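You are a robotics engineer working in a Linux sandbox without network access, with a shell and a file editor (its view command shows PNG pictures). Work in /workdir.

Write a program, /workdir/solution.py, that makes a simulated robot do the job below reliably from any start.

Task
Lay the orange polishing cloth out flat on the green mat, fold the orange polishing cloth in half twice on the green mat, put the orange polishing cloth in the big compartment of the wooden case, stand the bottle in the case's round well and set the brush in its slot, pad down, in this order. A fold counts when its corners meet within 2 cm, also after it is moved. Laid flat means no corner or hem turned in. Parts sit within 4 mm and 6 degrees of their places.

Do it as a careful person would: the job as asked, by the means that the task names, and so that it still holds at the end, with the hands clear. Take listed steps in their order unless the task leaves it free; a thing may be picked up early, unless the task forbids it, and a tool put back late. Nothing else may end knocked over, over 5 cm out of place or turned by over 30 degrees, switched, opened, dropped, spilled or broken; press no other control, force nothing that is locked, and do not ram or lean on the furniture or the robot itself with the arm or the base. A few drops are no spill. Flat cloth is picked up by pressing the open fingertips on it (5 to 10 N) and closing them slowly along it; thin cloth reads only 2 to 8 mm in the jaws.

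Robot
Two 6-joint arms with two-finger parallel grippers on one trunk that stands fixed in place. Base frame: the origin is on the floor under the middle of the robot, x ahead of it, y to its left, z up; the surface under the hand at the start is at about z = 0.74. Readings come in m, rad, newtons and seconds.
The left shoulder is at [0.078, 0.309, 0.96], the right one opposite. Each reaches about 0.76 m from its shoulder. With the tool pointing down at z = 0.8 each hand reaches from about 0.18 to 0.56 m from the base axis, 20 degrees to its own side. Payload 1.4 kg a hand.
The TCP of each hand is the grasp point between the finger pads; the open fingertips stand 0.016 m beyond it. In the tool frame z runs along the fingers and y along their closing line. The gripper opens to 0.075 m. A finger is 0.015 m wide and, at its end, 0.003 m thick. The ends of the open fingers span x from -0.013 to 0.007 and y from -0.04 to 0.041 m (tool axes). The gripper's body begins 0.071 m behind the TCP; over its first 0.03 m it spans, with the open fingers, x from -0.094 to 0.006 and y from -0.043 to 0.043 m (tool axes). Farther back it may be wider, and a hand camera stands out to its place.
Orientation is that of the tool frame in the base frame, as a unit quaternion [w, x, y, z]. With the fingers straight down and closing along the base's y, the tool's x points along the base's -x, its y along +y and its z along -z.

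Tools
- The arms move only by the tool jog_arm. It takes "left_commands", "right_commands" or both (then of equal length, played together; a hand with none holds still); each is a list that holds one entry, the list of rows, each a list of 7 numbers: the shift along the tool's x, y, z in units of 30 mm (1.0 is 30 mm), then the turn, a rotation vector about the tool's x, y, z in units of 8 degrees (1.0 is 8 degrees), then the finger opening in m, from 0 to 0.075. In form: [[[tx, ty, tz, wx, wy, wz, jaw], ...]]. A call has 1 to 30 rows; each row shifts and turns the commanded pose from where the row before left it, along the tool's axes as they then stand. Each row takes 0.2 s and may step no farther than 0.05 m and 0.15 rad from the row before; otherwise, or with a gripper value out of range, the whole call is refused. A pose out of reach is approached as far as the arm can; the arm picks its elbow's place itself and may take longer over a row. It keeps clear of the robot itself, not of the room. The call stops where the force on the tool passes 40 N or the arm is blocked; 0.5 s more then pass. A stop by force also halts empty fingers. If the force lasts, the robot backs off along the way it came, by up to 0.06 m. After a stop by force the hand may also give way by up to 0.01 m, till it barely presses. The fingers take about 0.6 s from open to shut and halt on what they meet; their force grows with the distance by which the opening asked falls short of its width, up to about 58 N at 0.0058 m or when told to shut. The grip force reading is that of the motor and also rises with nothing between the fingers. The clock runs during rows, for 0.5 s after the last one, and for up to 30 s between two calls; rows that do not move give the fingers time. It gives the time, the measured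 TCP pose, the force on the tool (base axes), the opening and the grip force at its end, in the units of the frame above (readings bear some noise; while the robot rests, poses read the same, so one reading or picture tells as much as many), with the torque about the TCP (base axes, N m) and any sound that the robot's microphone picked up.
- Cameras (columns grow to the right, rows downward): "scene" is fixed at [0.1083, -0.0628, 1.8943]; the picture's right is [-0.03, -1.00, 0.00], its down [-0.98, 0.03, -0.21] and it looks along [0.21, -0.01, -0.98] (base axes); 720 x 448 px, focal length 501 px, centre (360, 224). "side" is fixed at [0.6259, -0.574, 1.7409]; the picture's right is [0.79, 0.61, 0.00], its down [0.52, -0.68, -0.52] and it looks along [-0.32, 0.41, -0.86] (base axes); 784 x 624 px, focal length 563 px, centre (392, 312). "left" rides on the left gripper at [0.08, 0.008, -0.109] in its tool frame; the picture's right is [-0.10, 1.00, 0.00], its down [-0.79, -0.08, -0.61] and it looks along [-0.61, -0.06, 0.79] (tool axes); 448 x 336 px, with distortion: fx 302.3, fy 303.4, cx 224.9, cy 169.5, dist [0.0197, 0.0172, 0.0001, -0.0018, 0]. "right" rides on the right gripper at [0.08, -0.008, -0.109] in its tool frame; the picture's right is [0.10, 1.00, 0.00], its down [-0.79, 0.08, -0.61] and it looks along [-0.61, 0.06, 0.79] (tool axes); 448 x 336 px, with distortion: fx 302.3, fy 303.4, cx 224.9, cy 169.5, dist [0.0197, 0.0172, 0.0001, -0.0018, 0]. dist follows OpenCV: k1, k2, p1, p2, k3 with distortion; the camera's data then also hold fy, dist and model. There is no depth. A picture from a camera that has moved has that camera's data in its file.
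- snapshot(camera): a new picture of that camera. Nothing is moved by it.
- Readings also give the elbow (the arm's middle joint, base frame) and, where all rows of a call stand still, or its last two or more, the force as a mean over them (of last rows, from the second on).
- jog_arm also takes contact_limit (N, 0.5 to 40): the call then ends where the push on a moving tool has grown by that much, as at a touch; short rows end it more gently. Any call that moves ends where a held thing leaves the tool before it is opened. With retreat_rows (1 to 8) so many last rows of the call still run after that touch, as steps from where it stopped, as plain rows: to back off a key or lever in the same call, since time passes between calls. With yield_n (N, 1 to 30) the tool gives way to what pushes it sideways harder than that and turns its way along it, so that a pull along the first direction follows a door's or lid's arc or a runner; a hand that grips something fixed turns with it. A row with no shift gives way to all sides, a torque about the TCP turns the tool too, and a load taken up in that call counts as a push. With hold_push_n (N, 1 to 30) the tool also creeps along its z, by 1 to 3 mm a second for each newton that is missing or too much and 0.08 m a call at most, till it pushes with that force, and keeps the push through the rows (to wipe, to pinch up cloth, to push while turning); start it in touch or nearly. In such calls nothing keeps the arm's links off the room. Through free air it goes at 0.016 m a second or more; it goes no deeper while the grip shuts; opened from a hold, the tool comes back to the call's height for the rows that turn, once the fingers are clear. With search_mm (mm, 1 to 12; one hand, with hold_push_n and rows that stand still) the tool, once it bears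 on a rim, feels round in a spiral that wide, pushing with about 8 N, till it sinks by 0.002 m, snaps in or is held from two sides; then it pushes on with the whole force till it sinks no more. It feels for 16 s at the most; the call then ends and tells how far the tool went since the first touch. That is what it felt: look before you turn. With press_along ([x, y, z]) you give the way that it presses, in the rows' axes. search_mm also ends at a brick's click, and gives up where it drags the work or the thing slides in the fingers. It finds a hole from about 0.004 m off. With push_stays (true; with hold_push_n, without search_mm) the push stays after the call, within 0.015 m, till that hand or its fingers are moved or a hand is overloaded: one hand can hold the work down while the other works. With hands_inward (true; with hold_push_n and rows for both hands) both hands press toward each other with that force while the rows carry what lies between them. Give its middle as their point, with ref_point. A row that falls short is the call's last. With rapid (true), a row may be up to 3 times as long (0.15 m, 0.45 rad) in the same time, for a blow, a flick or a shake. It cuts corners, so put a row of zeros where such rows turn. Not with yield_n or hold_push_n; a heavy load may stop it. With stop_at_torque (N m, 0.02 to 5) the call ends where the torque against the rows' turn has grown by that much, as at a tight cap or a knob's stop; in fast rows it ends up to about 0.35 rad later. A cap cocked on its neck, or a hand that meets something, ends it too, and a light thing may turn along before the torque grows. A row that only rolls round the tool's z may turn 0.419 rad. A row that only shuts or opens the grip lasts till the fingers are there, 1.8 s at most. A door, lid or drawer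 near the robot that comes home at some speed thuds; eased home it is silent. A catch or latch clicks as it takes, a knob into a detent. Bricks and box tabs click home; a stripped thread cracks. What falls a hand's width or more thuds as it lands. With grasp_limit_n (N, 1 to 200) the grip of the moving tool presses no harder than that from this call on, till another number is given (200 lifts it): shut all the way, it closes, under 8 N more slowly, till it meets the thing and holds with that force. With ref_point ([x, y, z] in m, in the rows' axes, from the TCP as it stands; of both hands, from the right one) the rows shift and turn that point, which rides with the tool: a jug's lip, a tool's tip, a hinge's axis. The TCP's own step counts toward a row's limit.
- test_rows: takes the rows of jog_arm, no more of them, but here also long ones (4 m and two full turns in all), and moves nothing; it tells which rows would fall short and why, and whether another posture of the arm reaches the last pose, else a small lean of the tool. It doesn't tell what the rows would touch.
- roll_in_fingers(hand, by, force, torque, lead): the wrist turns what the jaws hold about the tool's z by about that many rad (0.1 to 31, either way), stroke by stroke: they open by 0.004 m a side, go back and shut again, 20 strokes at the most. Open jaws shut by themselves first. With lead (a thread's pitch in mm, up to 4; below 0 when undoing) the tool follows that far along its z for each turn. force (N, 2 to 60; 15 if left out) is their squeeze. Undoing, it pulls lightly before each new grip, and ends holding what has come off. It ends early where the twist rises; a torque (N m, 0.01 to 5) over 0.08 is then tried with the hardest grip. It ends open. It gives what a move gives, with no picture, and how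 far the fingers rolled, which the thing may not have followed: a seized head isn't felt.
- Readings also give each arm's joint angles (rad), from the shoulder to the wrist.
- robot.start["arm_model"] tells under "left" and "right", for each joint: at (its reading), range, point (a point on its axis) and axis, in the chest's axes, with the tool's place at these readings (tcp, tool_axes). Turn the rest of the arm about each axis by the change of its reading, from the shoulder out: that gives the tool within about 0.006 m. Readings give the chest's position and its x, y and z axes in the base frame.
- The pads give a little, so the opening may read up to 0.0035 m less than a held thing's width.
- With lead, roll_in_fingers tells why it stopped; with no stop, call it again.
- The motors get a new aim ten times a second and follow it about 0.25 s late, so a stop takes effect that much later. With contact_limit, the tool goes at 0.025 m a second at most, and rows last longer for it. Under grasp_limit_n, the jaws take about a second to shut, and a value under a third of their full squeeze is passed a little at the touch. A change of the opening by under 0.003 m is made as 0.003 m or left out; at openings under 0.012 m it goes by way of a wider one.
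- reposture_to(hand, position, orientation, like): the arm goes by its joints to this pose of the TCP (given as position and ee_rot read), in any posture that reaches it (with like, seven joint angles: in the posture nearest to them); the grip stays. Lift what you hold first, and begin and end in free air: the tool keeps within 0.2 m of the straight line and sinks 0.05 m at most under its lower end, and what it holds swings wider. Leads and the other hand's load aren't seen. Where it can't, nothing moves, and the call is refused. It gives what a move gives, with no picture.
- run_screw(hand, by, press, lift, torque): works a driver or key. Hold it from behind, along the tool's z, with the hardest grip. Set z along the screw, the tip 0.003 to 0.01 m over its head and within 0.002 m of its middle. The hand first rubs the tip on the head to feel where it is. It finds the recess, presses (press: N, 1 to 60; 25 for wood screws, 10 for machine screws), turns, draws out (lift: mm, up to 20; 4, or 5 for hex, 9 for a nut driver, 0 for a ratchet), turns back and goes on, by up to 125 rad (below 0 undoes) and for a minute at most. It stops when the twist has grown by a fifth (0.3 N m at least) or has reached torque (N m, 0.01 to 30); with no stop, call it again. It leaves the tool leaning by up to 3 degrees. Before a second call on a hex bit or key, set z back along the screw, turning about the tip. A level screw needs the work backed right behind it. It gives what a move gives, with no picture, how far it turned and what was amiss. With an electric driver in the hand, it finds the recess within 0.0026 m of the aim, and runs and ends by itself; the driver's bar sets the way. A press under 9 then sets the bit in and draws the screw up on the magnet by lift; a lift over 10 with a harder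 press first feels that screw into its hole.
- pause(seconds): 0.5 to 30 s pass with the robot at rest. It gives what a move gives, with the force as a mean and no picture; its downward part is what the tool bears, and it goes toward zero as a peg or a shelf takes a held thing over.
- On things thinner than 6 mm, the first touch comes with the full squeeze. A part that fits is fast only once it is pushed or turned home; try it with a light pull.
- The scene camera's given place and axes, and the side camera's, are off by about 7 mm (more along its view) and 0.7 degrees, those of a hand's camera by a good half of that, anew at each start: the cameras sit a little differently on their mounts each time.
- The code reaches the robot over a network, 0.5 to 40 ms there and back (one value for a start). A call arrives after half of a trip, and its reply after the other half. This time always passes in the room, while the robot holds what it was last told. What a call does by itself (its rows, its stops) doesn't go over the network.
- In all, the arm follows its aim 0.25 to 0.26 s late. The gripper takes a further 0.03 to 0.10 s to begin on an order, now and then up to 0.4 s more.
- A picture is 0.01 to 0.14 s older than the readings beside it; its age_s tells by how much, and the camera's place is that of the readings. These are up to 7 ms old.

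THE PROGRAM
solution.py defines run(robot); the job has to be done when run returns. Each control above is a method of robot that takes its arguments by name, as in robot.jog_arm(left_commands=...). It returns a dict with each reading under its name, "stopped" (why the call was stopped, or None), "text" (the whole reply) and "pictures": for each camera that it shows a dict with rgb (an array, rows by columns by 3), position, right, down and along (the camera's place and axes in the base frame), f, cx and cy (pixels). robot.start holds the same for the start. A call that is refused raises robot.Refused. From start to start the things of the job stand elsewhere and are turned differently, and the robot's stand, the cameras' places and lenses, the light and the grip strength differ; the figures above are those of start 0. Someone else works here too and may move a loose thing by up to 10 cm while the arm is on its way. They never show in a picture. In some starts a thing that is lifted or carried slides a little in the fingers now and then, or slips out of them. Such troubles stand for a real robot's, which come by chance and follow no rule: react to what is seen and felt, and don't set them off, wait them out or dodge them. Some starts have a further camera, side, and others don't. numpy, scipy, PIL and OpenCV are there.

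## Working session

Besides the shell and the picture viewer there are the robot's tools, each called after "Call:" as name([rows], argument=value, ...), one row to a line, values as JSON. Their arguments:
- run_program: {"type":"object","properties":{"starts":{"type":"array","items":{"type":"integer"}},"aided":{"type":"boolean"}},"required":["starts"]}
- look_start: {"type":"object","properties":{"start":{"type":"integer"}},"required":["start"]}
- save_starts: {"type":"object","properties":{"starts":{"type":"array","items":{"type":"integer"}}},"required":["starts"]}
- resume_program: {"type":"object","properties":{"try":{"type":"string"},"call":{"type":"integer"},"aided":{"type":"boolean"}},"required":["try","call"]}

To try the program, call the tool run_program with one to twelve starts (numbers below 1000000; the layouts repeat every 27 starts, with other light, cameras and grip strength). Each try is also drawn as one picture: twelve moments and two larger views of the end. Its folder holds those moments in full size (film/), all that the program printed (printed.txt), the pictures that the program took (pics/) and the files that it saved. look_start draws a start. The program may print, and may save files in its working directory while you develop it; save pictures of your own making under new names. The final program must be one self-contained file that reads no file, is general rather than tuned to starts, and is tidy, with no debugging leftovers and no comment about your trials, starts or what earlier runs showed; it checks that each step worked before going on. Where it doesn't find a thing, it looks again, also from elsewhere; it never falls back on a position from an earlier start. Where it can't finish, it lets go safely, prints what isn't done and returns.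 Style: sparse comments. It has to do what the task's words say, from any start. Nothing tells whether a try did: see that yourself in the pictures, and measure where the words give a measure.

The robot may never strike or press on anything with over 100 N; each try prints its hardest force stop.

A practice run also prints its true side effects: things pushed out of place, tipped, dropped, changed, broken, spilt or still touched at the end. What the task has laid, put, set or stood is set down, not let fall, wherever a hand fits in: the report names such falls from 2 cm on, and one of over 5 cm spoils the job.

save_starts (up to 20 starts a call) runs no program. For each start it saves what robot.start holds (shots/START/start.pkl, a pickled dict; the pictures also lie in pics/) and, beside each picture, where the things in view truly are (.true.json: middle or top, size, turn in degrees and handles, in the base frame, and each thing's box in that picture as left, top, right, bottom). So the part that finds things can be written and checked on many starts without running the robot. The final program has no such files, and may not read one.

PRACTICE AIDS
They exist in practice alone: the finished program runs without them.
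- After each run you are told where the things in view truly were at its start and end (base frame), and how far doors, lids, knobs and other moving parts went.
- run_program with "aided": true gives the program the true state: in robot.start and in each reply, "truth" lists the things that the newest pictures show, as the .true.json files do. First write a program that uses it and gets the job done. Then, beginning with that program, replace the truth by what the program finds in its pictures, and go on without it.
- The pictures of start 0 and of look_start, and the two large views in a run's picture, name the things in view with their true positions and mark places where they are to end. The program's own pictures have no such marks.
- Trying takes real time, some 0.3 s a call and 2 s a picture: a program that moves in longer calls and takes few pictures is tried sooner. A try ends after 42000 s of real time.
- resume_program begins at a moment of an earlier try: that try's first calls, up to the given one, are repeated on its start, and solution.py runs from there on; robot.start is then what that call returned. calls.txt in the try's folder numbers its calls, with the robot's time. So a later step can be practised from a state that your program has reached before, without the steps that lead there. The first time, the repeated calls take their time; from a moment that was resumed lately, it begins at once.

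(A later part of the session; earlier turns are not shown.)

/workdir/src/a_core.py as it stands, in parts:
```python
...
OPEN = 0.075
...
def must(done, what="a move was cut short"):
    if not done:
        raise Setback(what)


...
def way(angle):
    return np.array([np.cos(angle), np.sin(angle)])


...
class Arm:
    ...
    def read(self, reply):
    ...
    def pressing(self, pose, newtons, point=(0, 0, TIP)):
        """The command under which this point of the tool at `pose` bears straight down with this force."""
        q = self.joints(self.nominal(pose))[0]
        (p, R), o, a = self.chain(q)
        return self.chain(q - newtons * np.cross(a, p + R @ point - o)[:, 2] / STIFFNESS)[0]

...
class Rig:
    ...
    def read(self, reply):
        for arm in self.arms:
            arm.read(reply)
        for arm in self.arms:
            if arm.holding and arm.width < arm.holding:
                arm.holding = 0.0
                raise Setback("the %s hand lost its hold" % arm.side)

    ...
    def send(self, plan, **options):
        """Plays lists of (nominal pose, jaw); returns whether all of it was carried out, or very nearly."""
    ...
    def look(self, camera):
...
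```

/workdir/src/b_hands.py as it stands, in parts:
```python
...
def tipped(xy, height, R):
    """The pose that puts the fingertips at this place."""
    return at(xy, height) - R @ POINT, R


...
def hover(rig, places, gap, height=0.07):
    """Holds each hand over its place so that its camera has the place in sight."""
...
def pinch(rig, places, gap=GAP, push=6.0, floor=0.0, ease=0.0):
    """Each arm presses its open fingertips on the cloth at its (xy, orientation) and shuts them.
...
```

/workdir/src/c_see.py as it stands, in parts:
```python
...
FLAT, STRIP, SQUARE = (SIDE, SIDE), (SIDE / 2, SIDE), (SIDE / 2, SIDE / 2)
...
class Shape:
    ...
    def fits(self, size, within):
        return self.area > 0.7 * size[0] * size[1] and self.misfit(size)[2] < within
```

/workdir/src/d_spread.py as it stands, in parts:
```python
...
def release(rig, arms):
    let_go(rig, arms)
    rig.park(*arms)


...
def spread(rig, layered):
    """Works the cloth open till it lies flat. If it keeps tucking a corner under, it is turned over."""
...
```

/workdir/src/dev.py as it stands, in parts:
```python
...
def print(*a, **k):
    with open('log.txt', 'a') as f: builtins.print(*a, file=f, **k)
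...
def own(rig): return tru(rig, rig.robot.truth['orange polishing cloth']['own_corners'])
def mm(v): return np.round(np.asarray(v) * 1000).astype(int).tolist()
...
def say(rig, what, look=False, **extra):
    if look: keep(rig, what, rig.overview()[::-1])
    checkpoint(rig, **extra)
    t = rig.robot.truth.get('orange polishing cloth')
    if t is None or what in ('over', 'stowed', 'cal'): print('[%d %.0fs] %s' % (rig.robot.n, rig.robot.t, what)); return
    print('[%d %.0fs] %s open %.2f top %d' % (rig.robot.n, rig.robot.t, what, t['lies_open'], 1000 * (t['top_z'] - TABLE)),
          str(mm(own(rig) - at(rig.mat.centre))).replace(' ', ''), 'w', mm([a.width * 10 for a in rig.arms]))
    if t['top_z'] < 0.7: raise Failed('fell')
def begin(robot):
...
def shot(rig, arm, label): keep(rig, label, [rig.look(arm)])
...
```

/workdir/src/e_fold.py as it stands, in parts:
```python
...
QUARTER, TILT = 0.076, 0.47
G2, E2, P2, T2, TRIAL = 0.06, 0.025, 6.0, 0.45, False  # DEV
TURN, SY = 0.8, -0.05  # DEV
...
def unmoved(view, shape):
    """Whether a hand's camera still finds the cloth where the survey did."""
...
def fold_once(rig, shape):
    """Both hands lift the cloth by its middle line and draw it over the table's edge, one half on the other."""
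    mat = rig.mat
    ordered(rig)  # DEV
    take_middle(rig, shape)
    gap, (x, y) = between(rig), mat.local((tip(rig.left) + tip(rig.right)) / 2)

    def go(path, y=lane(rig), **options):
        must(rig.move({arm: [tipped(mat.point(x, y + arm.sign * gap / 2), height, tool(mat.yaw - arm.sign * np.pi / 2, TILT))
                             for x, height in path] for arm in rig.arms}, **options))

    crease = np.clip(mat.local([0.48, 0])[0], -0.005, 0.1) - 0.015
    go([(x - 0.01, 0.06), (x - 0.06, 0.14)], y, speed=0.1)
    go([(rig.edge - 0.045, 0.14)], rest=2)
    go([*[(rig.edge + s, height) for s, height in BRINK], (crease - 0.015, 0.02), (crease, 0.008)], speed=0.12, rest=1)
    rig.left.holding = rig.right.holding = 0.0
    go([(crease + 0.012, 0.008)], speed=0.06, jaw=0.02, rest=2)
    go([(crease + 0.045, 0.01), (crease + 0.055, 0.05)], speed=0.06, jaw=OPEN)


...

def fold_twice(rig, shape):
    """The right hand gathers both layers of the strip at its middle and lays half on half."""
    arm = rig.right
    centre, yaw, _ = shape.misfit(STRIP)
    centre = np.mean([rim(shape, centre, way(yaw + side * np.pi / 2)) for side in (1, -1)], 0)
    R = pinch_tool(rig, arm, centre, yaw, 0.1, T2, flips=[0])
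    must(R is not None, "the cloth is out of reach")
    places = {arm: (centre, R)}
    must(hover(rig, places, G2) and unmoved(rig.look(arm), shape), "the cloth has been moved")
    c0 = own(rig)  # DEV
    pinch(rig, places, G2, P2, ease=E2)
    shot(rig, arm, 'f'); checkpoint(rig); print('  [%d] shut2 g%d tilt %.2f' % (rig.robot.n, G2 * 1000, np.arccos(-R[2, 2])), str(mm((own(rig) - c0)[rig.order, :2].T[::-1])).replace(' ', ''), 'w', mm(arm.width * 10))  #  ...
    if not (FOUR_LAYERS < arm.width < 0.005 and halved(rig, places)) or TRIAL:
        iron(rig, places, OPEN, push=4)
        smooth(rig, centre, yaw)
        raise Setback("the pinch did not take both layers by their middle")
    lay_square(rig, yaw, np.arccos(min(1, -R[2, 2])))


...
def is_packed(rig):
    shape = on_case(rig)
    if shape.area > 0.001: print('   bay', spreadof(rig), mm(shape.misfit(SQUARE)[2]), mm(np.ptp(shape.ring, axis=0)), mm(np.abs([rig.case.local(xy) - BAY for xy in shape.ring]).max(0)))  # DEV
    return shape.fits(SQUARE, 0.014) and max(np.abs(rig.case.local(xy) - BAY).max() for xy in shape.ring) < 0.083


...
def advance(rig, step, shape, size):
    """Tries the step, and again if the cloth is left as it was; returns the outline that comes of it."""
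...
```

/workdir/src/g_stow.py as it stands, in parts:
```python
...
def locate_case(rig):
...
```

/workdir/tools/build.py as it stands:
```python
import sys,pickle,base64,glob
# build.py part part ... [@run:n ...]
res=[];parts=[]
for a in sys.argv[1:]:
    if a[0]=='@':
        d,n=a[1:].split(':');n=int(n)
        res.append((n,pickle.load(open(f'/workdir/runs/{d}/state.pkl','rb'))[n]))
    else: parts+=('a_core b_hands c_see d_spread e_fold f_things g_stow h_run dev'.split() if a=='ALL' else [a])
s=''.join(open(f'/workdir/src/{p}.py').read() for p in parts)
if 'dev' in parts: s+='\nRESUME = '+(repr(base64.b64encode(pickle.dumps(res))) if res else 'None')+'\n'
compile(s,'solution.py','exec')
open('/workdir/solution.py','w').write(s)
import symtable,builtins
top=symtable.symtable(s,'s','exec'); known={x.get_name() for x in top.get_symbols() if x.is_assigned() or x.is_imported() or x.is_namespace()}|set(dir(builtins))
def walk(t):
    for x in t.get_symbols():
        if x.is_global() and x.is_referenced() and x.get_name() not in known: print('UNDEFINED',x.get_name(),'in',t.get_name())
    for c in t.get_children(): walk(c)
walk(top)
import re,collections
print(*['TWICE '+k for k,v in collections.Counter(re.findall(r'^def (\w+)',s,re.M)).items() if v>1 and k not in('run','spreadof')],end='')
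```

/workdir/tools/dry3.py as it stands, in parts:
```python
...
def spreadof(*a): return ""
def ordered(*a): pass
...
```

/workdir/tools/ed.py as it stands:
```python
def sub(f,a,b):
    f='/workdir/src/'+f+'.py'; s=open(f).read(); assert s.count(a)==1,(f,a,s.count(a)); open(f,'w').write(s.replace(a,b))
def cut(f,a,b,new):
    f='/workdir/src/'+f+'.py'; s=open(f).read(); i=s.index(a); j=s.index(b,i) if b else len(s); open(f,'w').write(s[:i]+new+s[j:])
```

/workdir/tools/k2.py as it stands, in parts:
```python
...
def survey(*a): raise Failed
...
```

View /workdir/view/t.png

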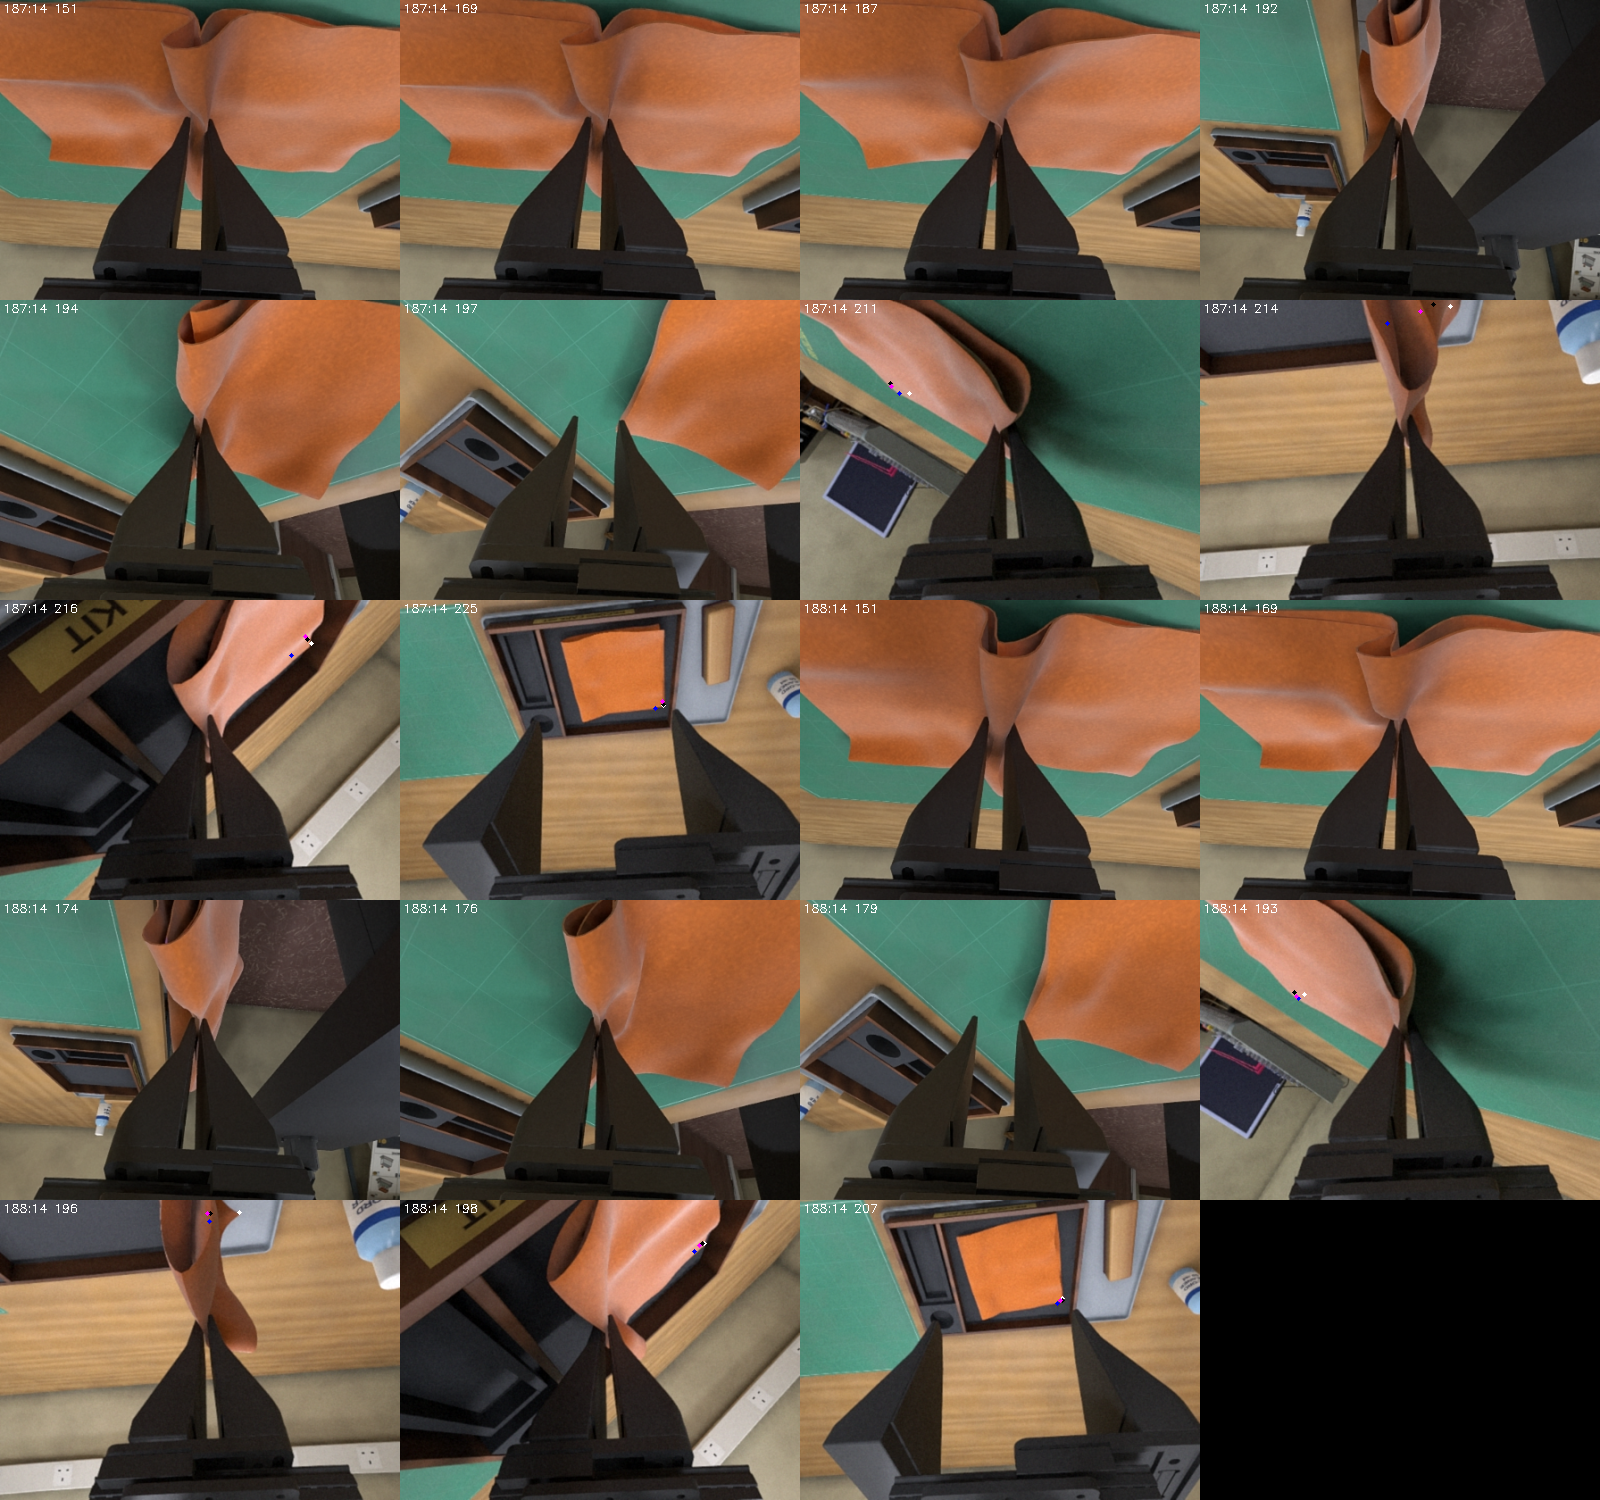

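```bash
cd /workdir && cat src/d_spread.py
```

```text
# ---------------------------------------------------------------- spreading the cloth

HEM = 0.008
ONE_LAYER = 0.0025


def survey(rig, arms=()):
    views = rig.overview() + [rig.look(arm) for arm in arms]
    shape = Shape(views, Grid(rig.mat.point(0, -0.1), 0.48, 0.0015), rig.obstacles)
    keep(rig, 'survey', views)  # DEV
    return shape


def search(rig):
    """Looks for the cloth with the fixed cameras, then with each hand; None if the left hand has fetched it."""
    spots = ((rig.right, (0, -0.3)), (rig.right, (-0.15, -0.1)), (rig.right, (0.15, -0.4)), (rig.left, (-0.15, 0.1)),
             (rig.left, (0.15, 0.2)), (rig.left, (0, 0.5)))
    shape = survey(rig)
    if shape.area < 0.003 and fetch(rig):
        return None
    for arm, spot in spots:
        if shape.area > 0.001:
            return shape
        xy = rig.mat.point(*spot)
        shape = Shape([inspect(rig, arm, at(xy), 0.25)], Grid(xy, 0.3, 0.0015), rig.obstacles)
        rig.park()
    raise Failed("the cloth is not to be seen")


def lane(rig):
    """Where across the mat both arms work best."""
    return np.clip(-rig.mat.centre[1], -0.035, 0.035)


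def inside(xy, inward, closing, gap):
    """The spot nearest to a corner at which both open fingertips stand on the cloth."""
    sides = [way(heading(inward) + turn) for turn in (-np.pi / 4, np.pi / 4)]
    return xy + sum(u * (HEM + 0.003 * abs(cross(u, closing)) + gap / 2 * abs(u @ closing)) for u in sides)


def closer(rig, arm, xy, inward, within=0.015):
    """The corner near `xy` as the hand's camera shows it, or None if there is no cloth there."""
    view = rig.look(arm)
    close = Shape([view], Grid(xy, 0.09, 0.0007), rig.obstacles)
    keep(rig, 'close', [view], xy=xy, corner=True)  # DEV
    if close.area < 0.001 or np.linalg.norm(close.ring - xy, axis=1).min() > 0.04:
        return None
    for c in close.corners:
        if norm(c.xy - xy) < within and c.known > 0.5 and c.blunt < 0.01:
            return c.xy, c.inward
    return close.ring[np.argmin(np.linalg.norm(close.ring - xy, axis=1))], inward


def take(rig, corners, gap=GAP, slack=0.7, single=False):
    """Each arm pinches its corner (xy, inward, turn), the ridge being turned from the corner's middle line."""
    depth = dict.fromkeys(corners, 0.0)

    def places(arms):
        found = {}
        for arm in arms:
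            xy, inward, turn = corners[arm]
            xy, ridge = xy + depth[arm] * inward, heading(inward) + turn
            R = pinch_tool(rig, arm, inside(xy, inward, way(ridge + np.pi / 2), gap), ridge, slack,
                           0.3 * (len(corners) - 1))
            if R is None:
                print('   no tool', arm.side, mm(xy - rig.mat.centre))  # DEV
                return None
            found[arm] = inside(xy, inward, R[:2, 1], gap), R
            arm.body = wrap(heading(inward) - facing(R))
        return found

    corners = dict(corners)
    for attempt in range(3):
        arms = [arm for arm in corners if not arm.holding]
        plan = places(arms)
        if plan is None or not hover(rig, {arm: ((xy + corners[arm][0]) / 2, R) for arm, (xy, R) in plan.items()}, gap):
            return False
        for arm in arms:
            seen = closer(rig, arm, *corners[arm][:2])
            if seen is None:
                print('   not there')  # DEV
                return False
            corners[arm] = (*seen, corners[arm][2])
        plan = places(arms)
        if plan is None:
            return False
        if pinch(rig, plan, gap) is None:
            return False
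        for arm in arms: d = np.linalg.norm(_data[-1]['own'][:, :2] - corners[arm][0], axis=1); print('   take', arm.side, mm(corners[arm][0] - rig.mat.centre), 'c%d miss %d' % (d.argmin(), 1000 * d.min()), 'body %.1f tilt %.2f gap %d' % (arm.body, np.arccos(-plan[arm][1][2, 2]), gap * 1000), 'w %d' % (arm.width * 1e4))  # DEV
        again = [arm for arm in arms if not arm.holding or single and attempt < 2 and arm.width > ONE_LAYER]
        if not again:
            return True
        gap = min(gap + 0.01 * any(not arm.holding for arm in again), 0.06)
        for arm in again:
            depth[arm] += 0.02 * bool(arm.holding)
        let_go(rig, again, gap)
    return False


def release(rig, arms):
    let_go(rig, arms)
    rig.park(*arms)


def put_down(rig):
    """Lowers whatever cloth the hands hold to the mat before they let go."""
    arms = [arm for arm in rig.arms if arm.holding]
    if arms:
        middle = np.mean([tip(arm)[:2] for arm in arms], 0)
        shift = rig.mat.point(*np.clip(rig.mat.local(middle), (-0.08, -0.3), (0.1, 0.08))) - middle
        carry(rig, {arm: [[*(tip(arm)[:2] + shift), height, facing(arm.aim[1])] for height in (tip(arm)[2], 0.015)]
                    for arm in arms})
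    release(rig, rig.arms)


def trail(rig, arm, length):
    """Lets the cloth hang from one hand and draws it out on the table, its tail towards the other arm."""
    mat, s = rig.mat, arm.sign
    start = mat.point(-0.09, -0.12 * s + (s < 0) * 0.03)
    start[1] = np.clip(start[1], -0.18, 0.06)
    along = unit([np.interp(mat.centre[0], (0.5, 0.575), (0.42, 0.42 if s > 0 else 0.1)), 0.9 * s])
    yaw = heading(-along) - arm.body
    carry(rig, {arm: [[*(tip(arm)[:2] + start) / 2, 0.28, yaw], [*start, 0.35, yaw]]}, rest=2)
    carry(rig, {arm: [[*(start + along * 0.12), length - 0.04, yaw],
                      [*(start + along * (length + 0.07)), 0.035 + 0.015 * s, yaw]]}, speed=0.15, least=0.45, skew=0.6)


def sweep(rig, span, path, inward, **options):
    """Takes both hands abreast through waypoints (x on the mat, height)."""
    paths = {arm: [[*rig.mat.point(x, lane(rig) + arm.sign * span / 2), height, -arm.sign * inward - arm.body]
                   for x, height in path] for arm in rig.arms}

    def room(leaning):
        return min(apart({arm: reach(rig, arm, w[:2], w[2], w[3], *leaning) for arm, w in zip(paths, stop)})
                   for stop in zip(*paths.values()))

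    leanings = (0.4, 0), (0.45, 0.4), (0.5, 0.8), (0.7, 0.4), (0.8, 0.8)
    least, skew = next((leaning for leaning in leanings if room(leaning) > 0.025), None) or max(leanings, key=room)
    carry(rig, paths, least=least, skew=skew, **options)


def between(rig):
    return norm((tip(rig.left) - tip(rig.right))[:2])


def hang(rig, span, x, inward):
    sweep(rig, min(between(rig), span), [(0.0, 0.22)], inward)
    sweep(rig, span, [(x, 0.225)], inward, rest=2)
    say(rig, '  hang %.3f of %.3f' % (between(rig), span))  # DEV


def lay_away(rig, inward):
    """Draws the cloth down on the mat away from the robot, which brings its lowest corners to the front."""
    span = between(rig) + 0.012
    hang(rig, span, -0.14, inward)
    sweep(rig, span, [(-0.05, 0.165), (0.085, 0.015)], inward, speed=0.15)


def lay_flat(rig):
    """Draws the cloth towards the robot till its near hem hangs over the table's edge, where it falls open."""
    span, inward = min(between(rig) + 0.02, 0.238), np.pi / 4
    hang(rig, span, 0.12, inward)
    sweep(rig, span, [(0.02, 0.165), (-0.08, 0.08)], inward, speed=0.15)
    sweep(rig, span, [(-0.12, 0.05), (rig.edge, 0.04), (rig.edge - 0.01, 0.015)], inward, speed=0.15)
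    shape = survey(rig, rig.arms)
    lying = np.where(shape.mask, rig.mat.local(shape.grid.xy)[..., 0] - rig.edge, 0).max(0)
    say(rig, '  lying %d' % (1e3 * np.median(lying[lying > 0]) if lying.any() else 0))  # DEV
    if (lying > 0.66 * SIDE).sum() <= (lying > 0).sum() / 2:
        lay_away(rig, inward)
    release(rig, rig.arms)


def draw_up(rig, shape):
    """Drags the cloth by its far corners from the table's edge to the middle of the mat."""
    corners = shape.box()[0]
    half = np.array([SIDE, min(norm(corners[1, 1] - corners[1, -1]) + 0.008, SIDE)]) / 2
    if half[1] > 0.08:
        drag_corners(rig, corners, half, (1, 1), (1, -1))
    return survey(rig)


def corner_goal(rig, half, key):
    centre = np.interp(norm(rig.mat.centre - rig.left.base), (0.58, 0.62), (-0.007, -0.016)), lane(rig)
    return rig.mat.point(*(centre + (half + 0.002) * np.array(key)))


def drag_corners(rig, corners, half, *keys):
    stroke(rig, {arm: (corners[key] - 0.014 * np.array(key), corner_goal(rig, half, key) - 0.014 * np.array(key))
                 for arm, key in zip(rig.arms, keys)})


def first_hold(rig, shape, tried):
    for c, arm in product(shape.corners, (rig.right, rig.left)):
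        fresh = all(norm(c.xy - xy) > 0.015 for xy in tried)
        if fresh and c.known > 0.5 and pinch_tool(rig, arm, c.xy + 0.03 * c.inward, heading(c.inward)) is not None:
            tried.append(c.xy)
            return take(rig, {arm: (c.xy, c.inward, 0)}, 0.042)
    tried.clear()
    return False


def take_top(rig, arms, xy, floor=0.0):
    """Pinches the cloth away from its rim, where the upper layer comes up alone."""
    for arm in arms:
        pose = reach(rig, arm, xy, floor, arm.bearing(xy), 0.1)
        if arm.margin(pose) > 0.05 and pose[1][2, 2] < -0.7:
            arm.body = 0.0
            rig.swing({arm: reach(rig, arm, xy, 0.09, arm.bearing(xy), np.arccos(-pose[1][2, 2]))}, jaw=0.04)
            return pinch(rig, {arm: (xy, pose[1])}, 0.04, 5.0, floor + 0.003, 0.02)
    return False


def take_tail(rig, holder):
    """The free hand takes the corner that is farthest from the other one's hold."""
    length = 0.27
    for _ in range(3):
        trail(rig, holder, length)
        shape, grip = survey(rig), tip(holder)[:2]
        must(shape.area > 0.001, "the cloth is hidden")
        far = np.linalg.norm(shape.ring - grip, axis=1)
        say(rig, 'trail %s far %.3f' % (holder.side, far.max()))  # DEV
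        if far.max() < 0.17:
            break
        tails = [(c.xy, c.inward) for c in shape.corners if norm(c.xy - grip) > far.max() - 0.03]
        xy, inward = tails[0] if tails else (shape.ring[np.argmax(far)], shape.inward[np.argmax(far)])
        if take(rig, {rig.other(holder): (xy, inward, 0)}, 0.04):
            return True
        release(rig, [rig.other(holder)])
        length = np.clip(far.max() - 0.015, 0.19, 0.3)
    return False


def open_out(rig, holder):
    """The holder changes over to a corner next to the other hand's; the cloth is then laid down by these two."""
    lay_away(rig, np.pi / 2)
    holder, free = rig.other(holder), holder
    let_go(rig, [free])
    peer(rig, free, rig.mat.point(0, lane(rig)))
    shape, grip = survey(rig, [free]), tip(holder)[:2]
    say(rig, 'folded')  # DEV
    print('   corners', [(mm(c.xy - rig.mat.centre), mm(norm(c.xy - grip)), round(float(c.cost), 1), round(float(max(u @ unit(grip - c.xy) for u in c.sides)), 2), 'T' if np.linalg.norm(own(rig)[:, :2] - c.xy, axis=1).min() < 0.01 else '') for c in shape.corners[:3]])  # DEV
    c = next((c for c in shape.corners if 0.14 < norm(c.xy - grip) < 0.26 and c.xy[0] < grip[0] - 0.07), None)
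    if c and take(rig, {free: (c.xy, c.inward, np.pi / 4 * np.sign(cross(c.inward, grip - c.xy)))}, single=True):
        lay_flat(rig)


def peer(rig, arm, xy):
    """Turns the hand's camera on this place from the arm's own side, clear of the other hand."""
    for tilt in (0.0, 0.15, 0.3, 0.45):
        R = tool(arm.bearing(xy) - 0.5 * arm.sign, tilt)
        pose = at(xy) - R @ (arm.lens + 0.33 * unit([-0.6, 0, 0.8])), R
        if arm.margin(pose) > 0.05 and clear(rig, pose) and apart({arm: pose, rig.other(arm): rig.other(arm).aim}) > 0.04:
            return rig.swing({arm: pose})
    return rig.park(arm)


def stretch(rig, shape):
    """Drags the corners, two opposite ones at a time, to where those of the flat cloth belong."""
    done, misfits = None, []
    for _ in range(4):
        misfits.append(shape.misfit(FLAT)[2])
        corners, _ = shape.box()
        moves = {key: corner_goal(rig, SIDE / 2, key) - xy for key, xy in corners.items()}
        say(rig, '  stretch misfit %d moves %d' % (1000 * shape.misfit(FLAT, 0.004)[2], 1000 * max(map(norm, moves.values()))))  # DEV
        if done and is_flat(rig, shape) or len(misfits) > 2 and misfits[-1] > 0.6 * misfits[-3]:
            break
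        done = -done if done else max((1, -1), key=lambda k: moves[-k, 1] @ [-k, 1] + moves[k, -1] @ [k, -1])
        drag_corners(rig, corners, SIDE / 2, (-done, 1), (done, -1))
        shape = survey(rig)
        must(shape.area > 0.5 * SIDE ** 2, "the cloth has been rumpled")
    return shape


def is_flat(rig, shape):
    centre, yaw, misfit = shape.misfit(FLAT, rig.curl)
    return (misfit < 0.0065 and abs(yaw - rig.mat.yaw) < 0.12 and abs(rig.mat.local(centre)[1] - lane(rig)) < 0.02
            and (np.abs(rig.mat.local(shape.ring)) < MAT_HALF).all())


def relay(rig, shape, turn_over=False):
    """Takes a half spread cloth by its near edge and lays it anew."""
    corners, _ = shape.box()
    ahead = heading(corners[-1, 1] - corners[-1, -1]) - np.pi / 2
    say(rig, 'relay %d' % turn_over)  # DEV
    taken = take(rig, {arm: (corners[-1, arm.sign], way(ahead - arm.sign * np.pi / 4), -arm.sign * np.pi / 4)
                       for arm in rig.arms}, slack=0.6)
    if taken and turn_over:
        lay_away(rig, np.pi / 4)
        release(rig, rig.arms)
    elif taken:
        lay_flat(rig)
    return taken


def spread(rig, layered):
    """Works the cloth open till it lies flat. If it keeps tucking a corner under, it is turned over."""
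    tried, relays, trails = [], 0, 0
    for _ in range(60):
        try:
            holder = next((arm for arm in rig.arms if arm.holding), None)
            if holder and trails < 3:
                release(rig, [rig.other(holder)])
                relays, trails = 0, trails + 1
                layered = not take_tail(rig, holder)
                if not layered:
                    open_out(rig, holder)
                    continue
            put_down(rig)
            trails, shape = 0, search(rig)
            if shape is None:
                continue
            local = rig.mat.local(shape.ring)
            hung = local[:, 0].min() < rig.edge + 0.008 and np.abs(local[:, 1]).max() < 0.25
            if hung:
                say(rig, 'over1')  # DEV
                shape = draw_up(rig, shape)
                must(shape.area > 0.001, "the cloth is hidden")
            say(rig, 'free area %.2f stray %d' % (shape.area / SIDE ** 2, 1000 * shape.box()[1]))  # DEV
            if shape.area > 0.9 * SIDE ** 2 and shape.box()[1] < 0.02:
                shape = stretch(rig, shape)
            if is_flat(rig, shape):
                return shape
            if hung and shape.misfit(FLAT, 0.02)[2] < 0.0065:
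                rig.curl, relays = min(rig.curl + 0.0015, 0.012), 0
                relay(rig, shape, turn_over=True)
            elif shape.area > 0.6 * SIDE ** 2 and relays < 2 + 2 * (shape.area > 0.92 * SIDE ** 2):
                relays += 1 if relay(rig, shape, hung and relays == 2) else 2
            elif not (layered and take_top(rig, rig.arms[::-1], shape.deepest())):
                release(rig, rig.arms)
                layered = not first_hold(rig, survey(rig) if layered else shape, tried)
        except Setback as setback:
            print("Trying again:", setback)
    raise Failed("the cloth would not lie flat")
```

```bash
cd /workdir && cat tools/story.py; for s in 2 4 43 47 27; do echo == $s; sed -n '1,/pinched1/p' runs/166_start$s/log.txt | grep "^\[" | awk '{print $2,$3,$4,$5}' | tr '\n' ';' | cut -c1-900; echo; done; for d in runs/166_*; do grep -q pinched1 $d/log.txt || echo $d; done
```

```text
import sys,glob,re
for pat in sys.argv[1:]:
  for d in sorted(glob.glob('/workdir/runs/'+pat),key=lambda s:(s.split('_')[0],int(s.split('start')[1]))):
    out=[]
    for l in open(d+'/log.txt'):
        l=l.strip(); m=re.match(r'\[(\d+)(?: (\d+)s)?\] +(.*)',l); n,t,b=m.groups() if m else (None,None,l)
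        w=re.search(r' w \[(\d+), (\d+)\]',l); w=w.groups() if w else None
        if b.startswith('trail'): out.append('t'+b.split()[3][2:4])
        elif b.startswith('lying'): out.append('ly'+b.split()[1])
        elif b.startswith('free'): out.append('a%s@%s'%(b.split()[2].replace('0.','.'),n))
        elif b.startswith('stretch'): out.append('m'+b.split()[2])
        elif b.startswith('relay'): out.append('FLIP' if b.split()[1]=='1' else 'rl')
        elif b.startswith('no tool'): out.append('notool')
        elif b.startswith('not there'): out.append('nothere')
        elif b.startswith('pinched1'): out.append('\n  F1@%s,%ss w%s/%s'%(n,t,*w))
        elif b.startswith('down1'): out.append('>%s/%s'%w)
        elif b.startswith('shut2'): out.append('P2w%s@%s'%(l.split()[-1],n))
        elif b.startswith('begun'): out.append('L'+w[0])
        elif b.startswith('arch'): out.append('R%s@%s'%(w[1],n))
        elif b.startswith('shut tilt'): out.append('wedge%s@%s'%(w[0],n))
        elif re.match('fold_once|fold_twice|pack',b):
            z=re.search(r'\[(\d+), (\d+), (\d+)\]',b); c=eval(re.search(r'\[\[.*\]\]',b).group(0))
            import numpy as np; c=np.array(c)[:,:2]; D=np.sort(np.linalg.norm(c[:,None]-c,axis=2),1)
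            k=b.split()[0]
            out.append('%s@%s(fit%s gap%d)'%(k.split('_')[-1],n,z.group(2 if k=='fold_once' else 3) if z else '-',D[:,1 if k=='fold_once' else 3].max()))
        elif b.startswith('spread') and out[-1][:4] in ('twic','once'): out.append(re.search(r'\[.*\]',b).group(0).replace(' ',''))
        elif b.startswith('bay'): out.append('BAY '+b[4:].replace(', ',','))
        elif b.startswith('setback'): out.append('{'+' '.join(b.split()[2:])+'}')
        elif b.startswith('Spreading') or b.startswith('Trying'): out.append('{'+b.split(': ')[1]+'}'+'\n '*b.startswith('Spr'))
        elif b.startswith('!'): out.append('!'+(b[2:] if 'stopped' in b and 'left the tool' not in b else b[2:28])[:210].replace(', ',','))
        elif re.match('Not put|The cloth, the|EXC|SLIPPED|stowed|unmoved|PACKED',b): out.append(b[:200 if b[0]!='P' else 18])
    print(d.split('/')[-1],' '.join(out))
== 2
55s] cal  ;65s] free area 0.24;91s] trail right far;109s] hang 0.247 of;119s] folded open 0.51;138s] hang 0.188 of;142s] lying 163 open;146s] hang 0.193 of;158s] free area 0.37;185s] trail right far;210s] hang 0.209 of;224s] folded open 0.30;242s] hang 0.182 of;246s] lying 154 open;251s] hang 0.185 of;261s] free area 0.71;261s] relay 0 open;281s] hang 0.234 of;285s] lying 183 open;293s] over1 open 0.74;309s] free area 1.03;309s] stretch misfit 4;321s] stretch misfit 4;366s] pinched1 open 0.83;

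== 4
54s] cal  ;64s] free area 0.26;89s] trail right far;99s] trail right far;123s] hang 0.205 of;132s] folded open 0.31;144s] trail left far;163s] hang 0.190 of;170s] folded open 0.47;182s] hang 0.235 of;186s] lying 51 open;191s] hang 0.245 of;206s] free area 0.36;233s] trail right far;256s] hang 0.269 of;263s] folded open 0.64;283s] hang 0.205 of;287s] lying 183 open;296s] over1 open 0.75;312s] free area 1.03;312s] stretch misfit 5;325s] stretch misfit 4;389s] pinched1 open 0.84;

== 43
56s] cal  ;66s] free area 0.35;94s] trail right far;109s] hang 0.239 of;118s] folded open 0.42;133s] hang 0.180 of;138s] lying 165 open;146s] over1 open 0.49;169s] over1 open 0.54;169s] free area 0.53;206s] trail right far;226s] hang 0.205 of;238s] folded open 0.45;255s] hang 0.209 of;260s] lying 194 open;269s] over1 open 0.78;283s] free area 1.02;283s] stretch misfit 3;295s] stretch misfit 3;348s] pinched1 open 0.83;

== 47
54s] cal  ;64s] free area 0.22;93s] trail right far;116s] hang 0.247 of;123s] folded open 0.41;147s] hang 0.169 of;151s] lying 186 open;162s] over1 open 0.74;175s] free area 0.98;175s] relay 0 open;199s] hang 0.232 of;204s] lying 198 open;212s] over1 open 0.83;224s] free area 1.04;224s] stretch misfit 4;235s] stretch misfit 4;276s] pinched1 open 0.82;

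== 27
54s] cal  ;64s] free area 0.26;94s] trail right far;112s] hang 0.247 of;127s] folded open 0.39;140s] hang 0.178 of;144s] lying 196 open;153s] over1 open 0.64;168s] free area 0.94;168s] relay 0 open;192s] hang 0.231 of;196s] lying 198 open;204s] over1 open 0.81;219s] free area 1.03;219s] stretch misfit 6;232s] stretch misfit 4;273s] pinched1 open 0.83;

runs/166_start28
runs/166_start30
runs/166_start9
```

```bash
cd /workdir && python3 - <<'EOF'
exec(open('tools/ed.py').read())
sub('e_fold','def fold_twice(rig, shape):','''def ruck(rig, arm, spots, R):
    """Pushes up a low ridge at each spot. Without it, the lower layer would stay flat under a pinch."""
    steps = [(0.03, 0, OPEN), (0.008, 0, OPEN), *[(0, push, OPEN) for push in (0, 2, 4, 6)],
             *[(0, 6, jaw) for jaw in (0.069, 0.064, 0.058, 0.058)], (0.002, 0, 0.058), (0.008, 0, 0.058), (0.035, 0, 0.058)]
    must(rig.send({arm: [(arm.pressing(tipped(xy, height, R), push), jaw) for xy in spots for height, push, jaw in steps]}))


def fold_twice(rig, shape):''')
sub('e_fold','''    must(hover(rig, places, G2) and unmoved(rig.look(arm), shape), "the cloth has been moved")
    c0 = own(rig)  # DEV
''','''    must(hover(rig, places, OPEN) and unmoved(rig.look(arm), shape), "the cloth has been moved")
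    c0 = own(rig)  # DEV
    if SEED: ruck(rig, arm, [centre + s * way(yaw) for s in (-0.05, 0.04)], R); shot(rig, arm, 'g'); print('   ruck', mm((own(rig) - c0)[rig.order, 1]), 'off', str(mm([(c0[rig.order[a]] - c0[rig.order[b]])[:2] for a, b in ((1, 0), (2, 3))])).replace(' ', ''))
''')
sub('e_fold',"G2, E2, P2, T2, TRIAL = 0.06, 0.025, 6.0, 0.45, False","G2, E2, P2, T2, TRIAL, SEED = 0.06, 0.025, 6.0, 0.45, False, True")
sub('e_fold',"    ordered(rig)  # DEV","    if rig.robot.truth: ordered(rig)  # DEV")
EOF
cat > src/exp84.py <<'EOF'
def main(robot):
    global LIMIT, TRIAL, G2, E2, SEED
    LIMIT = 620
    rig = begin(robot); locate_case(rig)
    shape = spread(rig, False); LIMIT = 860
    say(rig, 'flat')
    shape = advance(rig, fold_once, shape, FLAT)
    V = [(0.074, 0.025, 1), (0.06, 0.025, 1), (0.048, 0.02, 1), (0.074, 0.025, 0)]
    k = int(rig.left.error[8] * 1e5) % 4; V = V[k:] + V[:k]
    TRIAL = True
    for G2, E2, SEED in V:
        must(shape.fits(STRIP, 0.02))
        try: fold_twice(rig, shape)
        except Setback as e:
            if 'layers' not in str(e): print('  setback', e)
        release(rig, rig.arms); shape = survey(rig)
    TRIAL, (G2, E2, SEED) = False, (0.06, 0.025, 1)
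    shape = advance(rig, fold_twice, shape, STRIP)
    locate_case(rig)
    advance(rig, pack, shape, SQUARE)
    say(rig, 'PACKED %s %s' % (is_packed(rig), spreadof(rig)))
EOF
python3 tools/build.py ALL exp84; cat src/h_run.py
```

```text
# ---------------------------------------------------------------- the job

def job(rig):
    """Yields what is still to be done, before each step."""
    yield "the cloth, the bottle and the brush"
    rig.calibrate()
    locate_case(rig)
    say(rig, 'cal')  # DEV
    fold_and_pack(rig)
    yield "the bottle and the brush"
    stow(rig, Bottle)
    yield "the brush"
    stow(rig, Brush)
    yield "the bottle"
    if not is_stowed(rig, Bottle):
        stow(rig, Bottle)
    yield "the cloth"
    must(is_packed(rig), "it no longer lies folded in the case")


def run(robot):
    rig, left_over = Rig(robot), None
    try:
        for left_over in job(rig):
            pass
        print("The cloth, the bottle and the brush are in the case.")
    except (Failed, robot.Refused) as trouble:
        print("Not put away: %s (%s)." % (left_over, trouble))
    for finish in (put_down, put_down):
        with suppress(Failed, robot.Refused):
            return finish(rig)
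```

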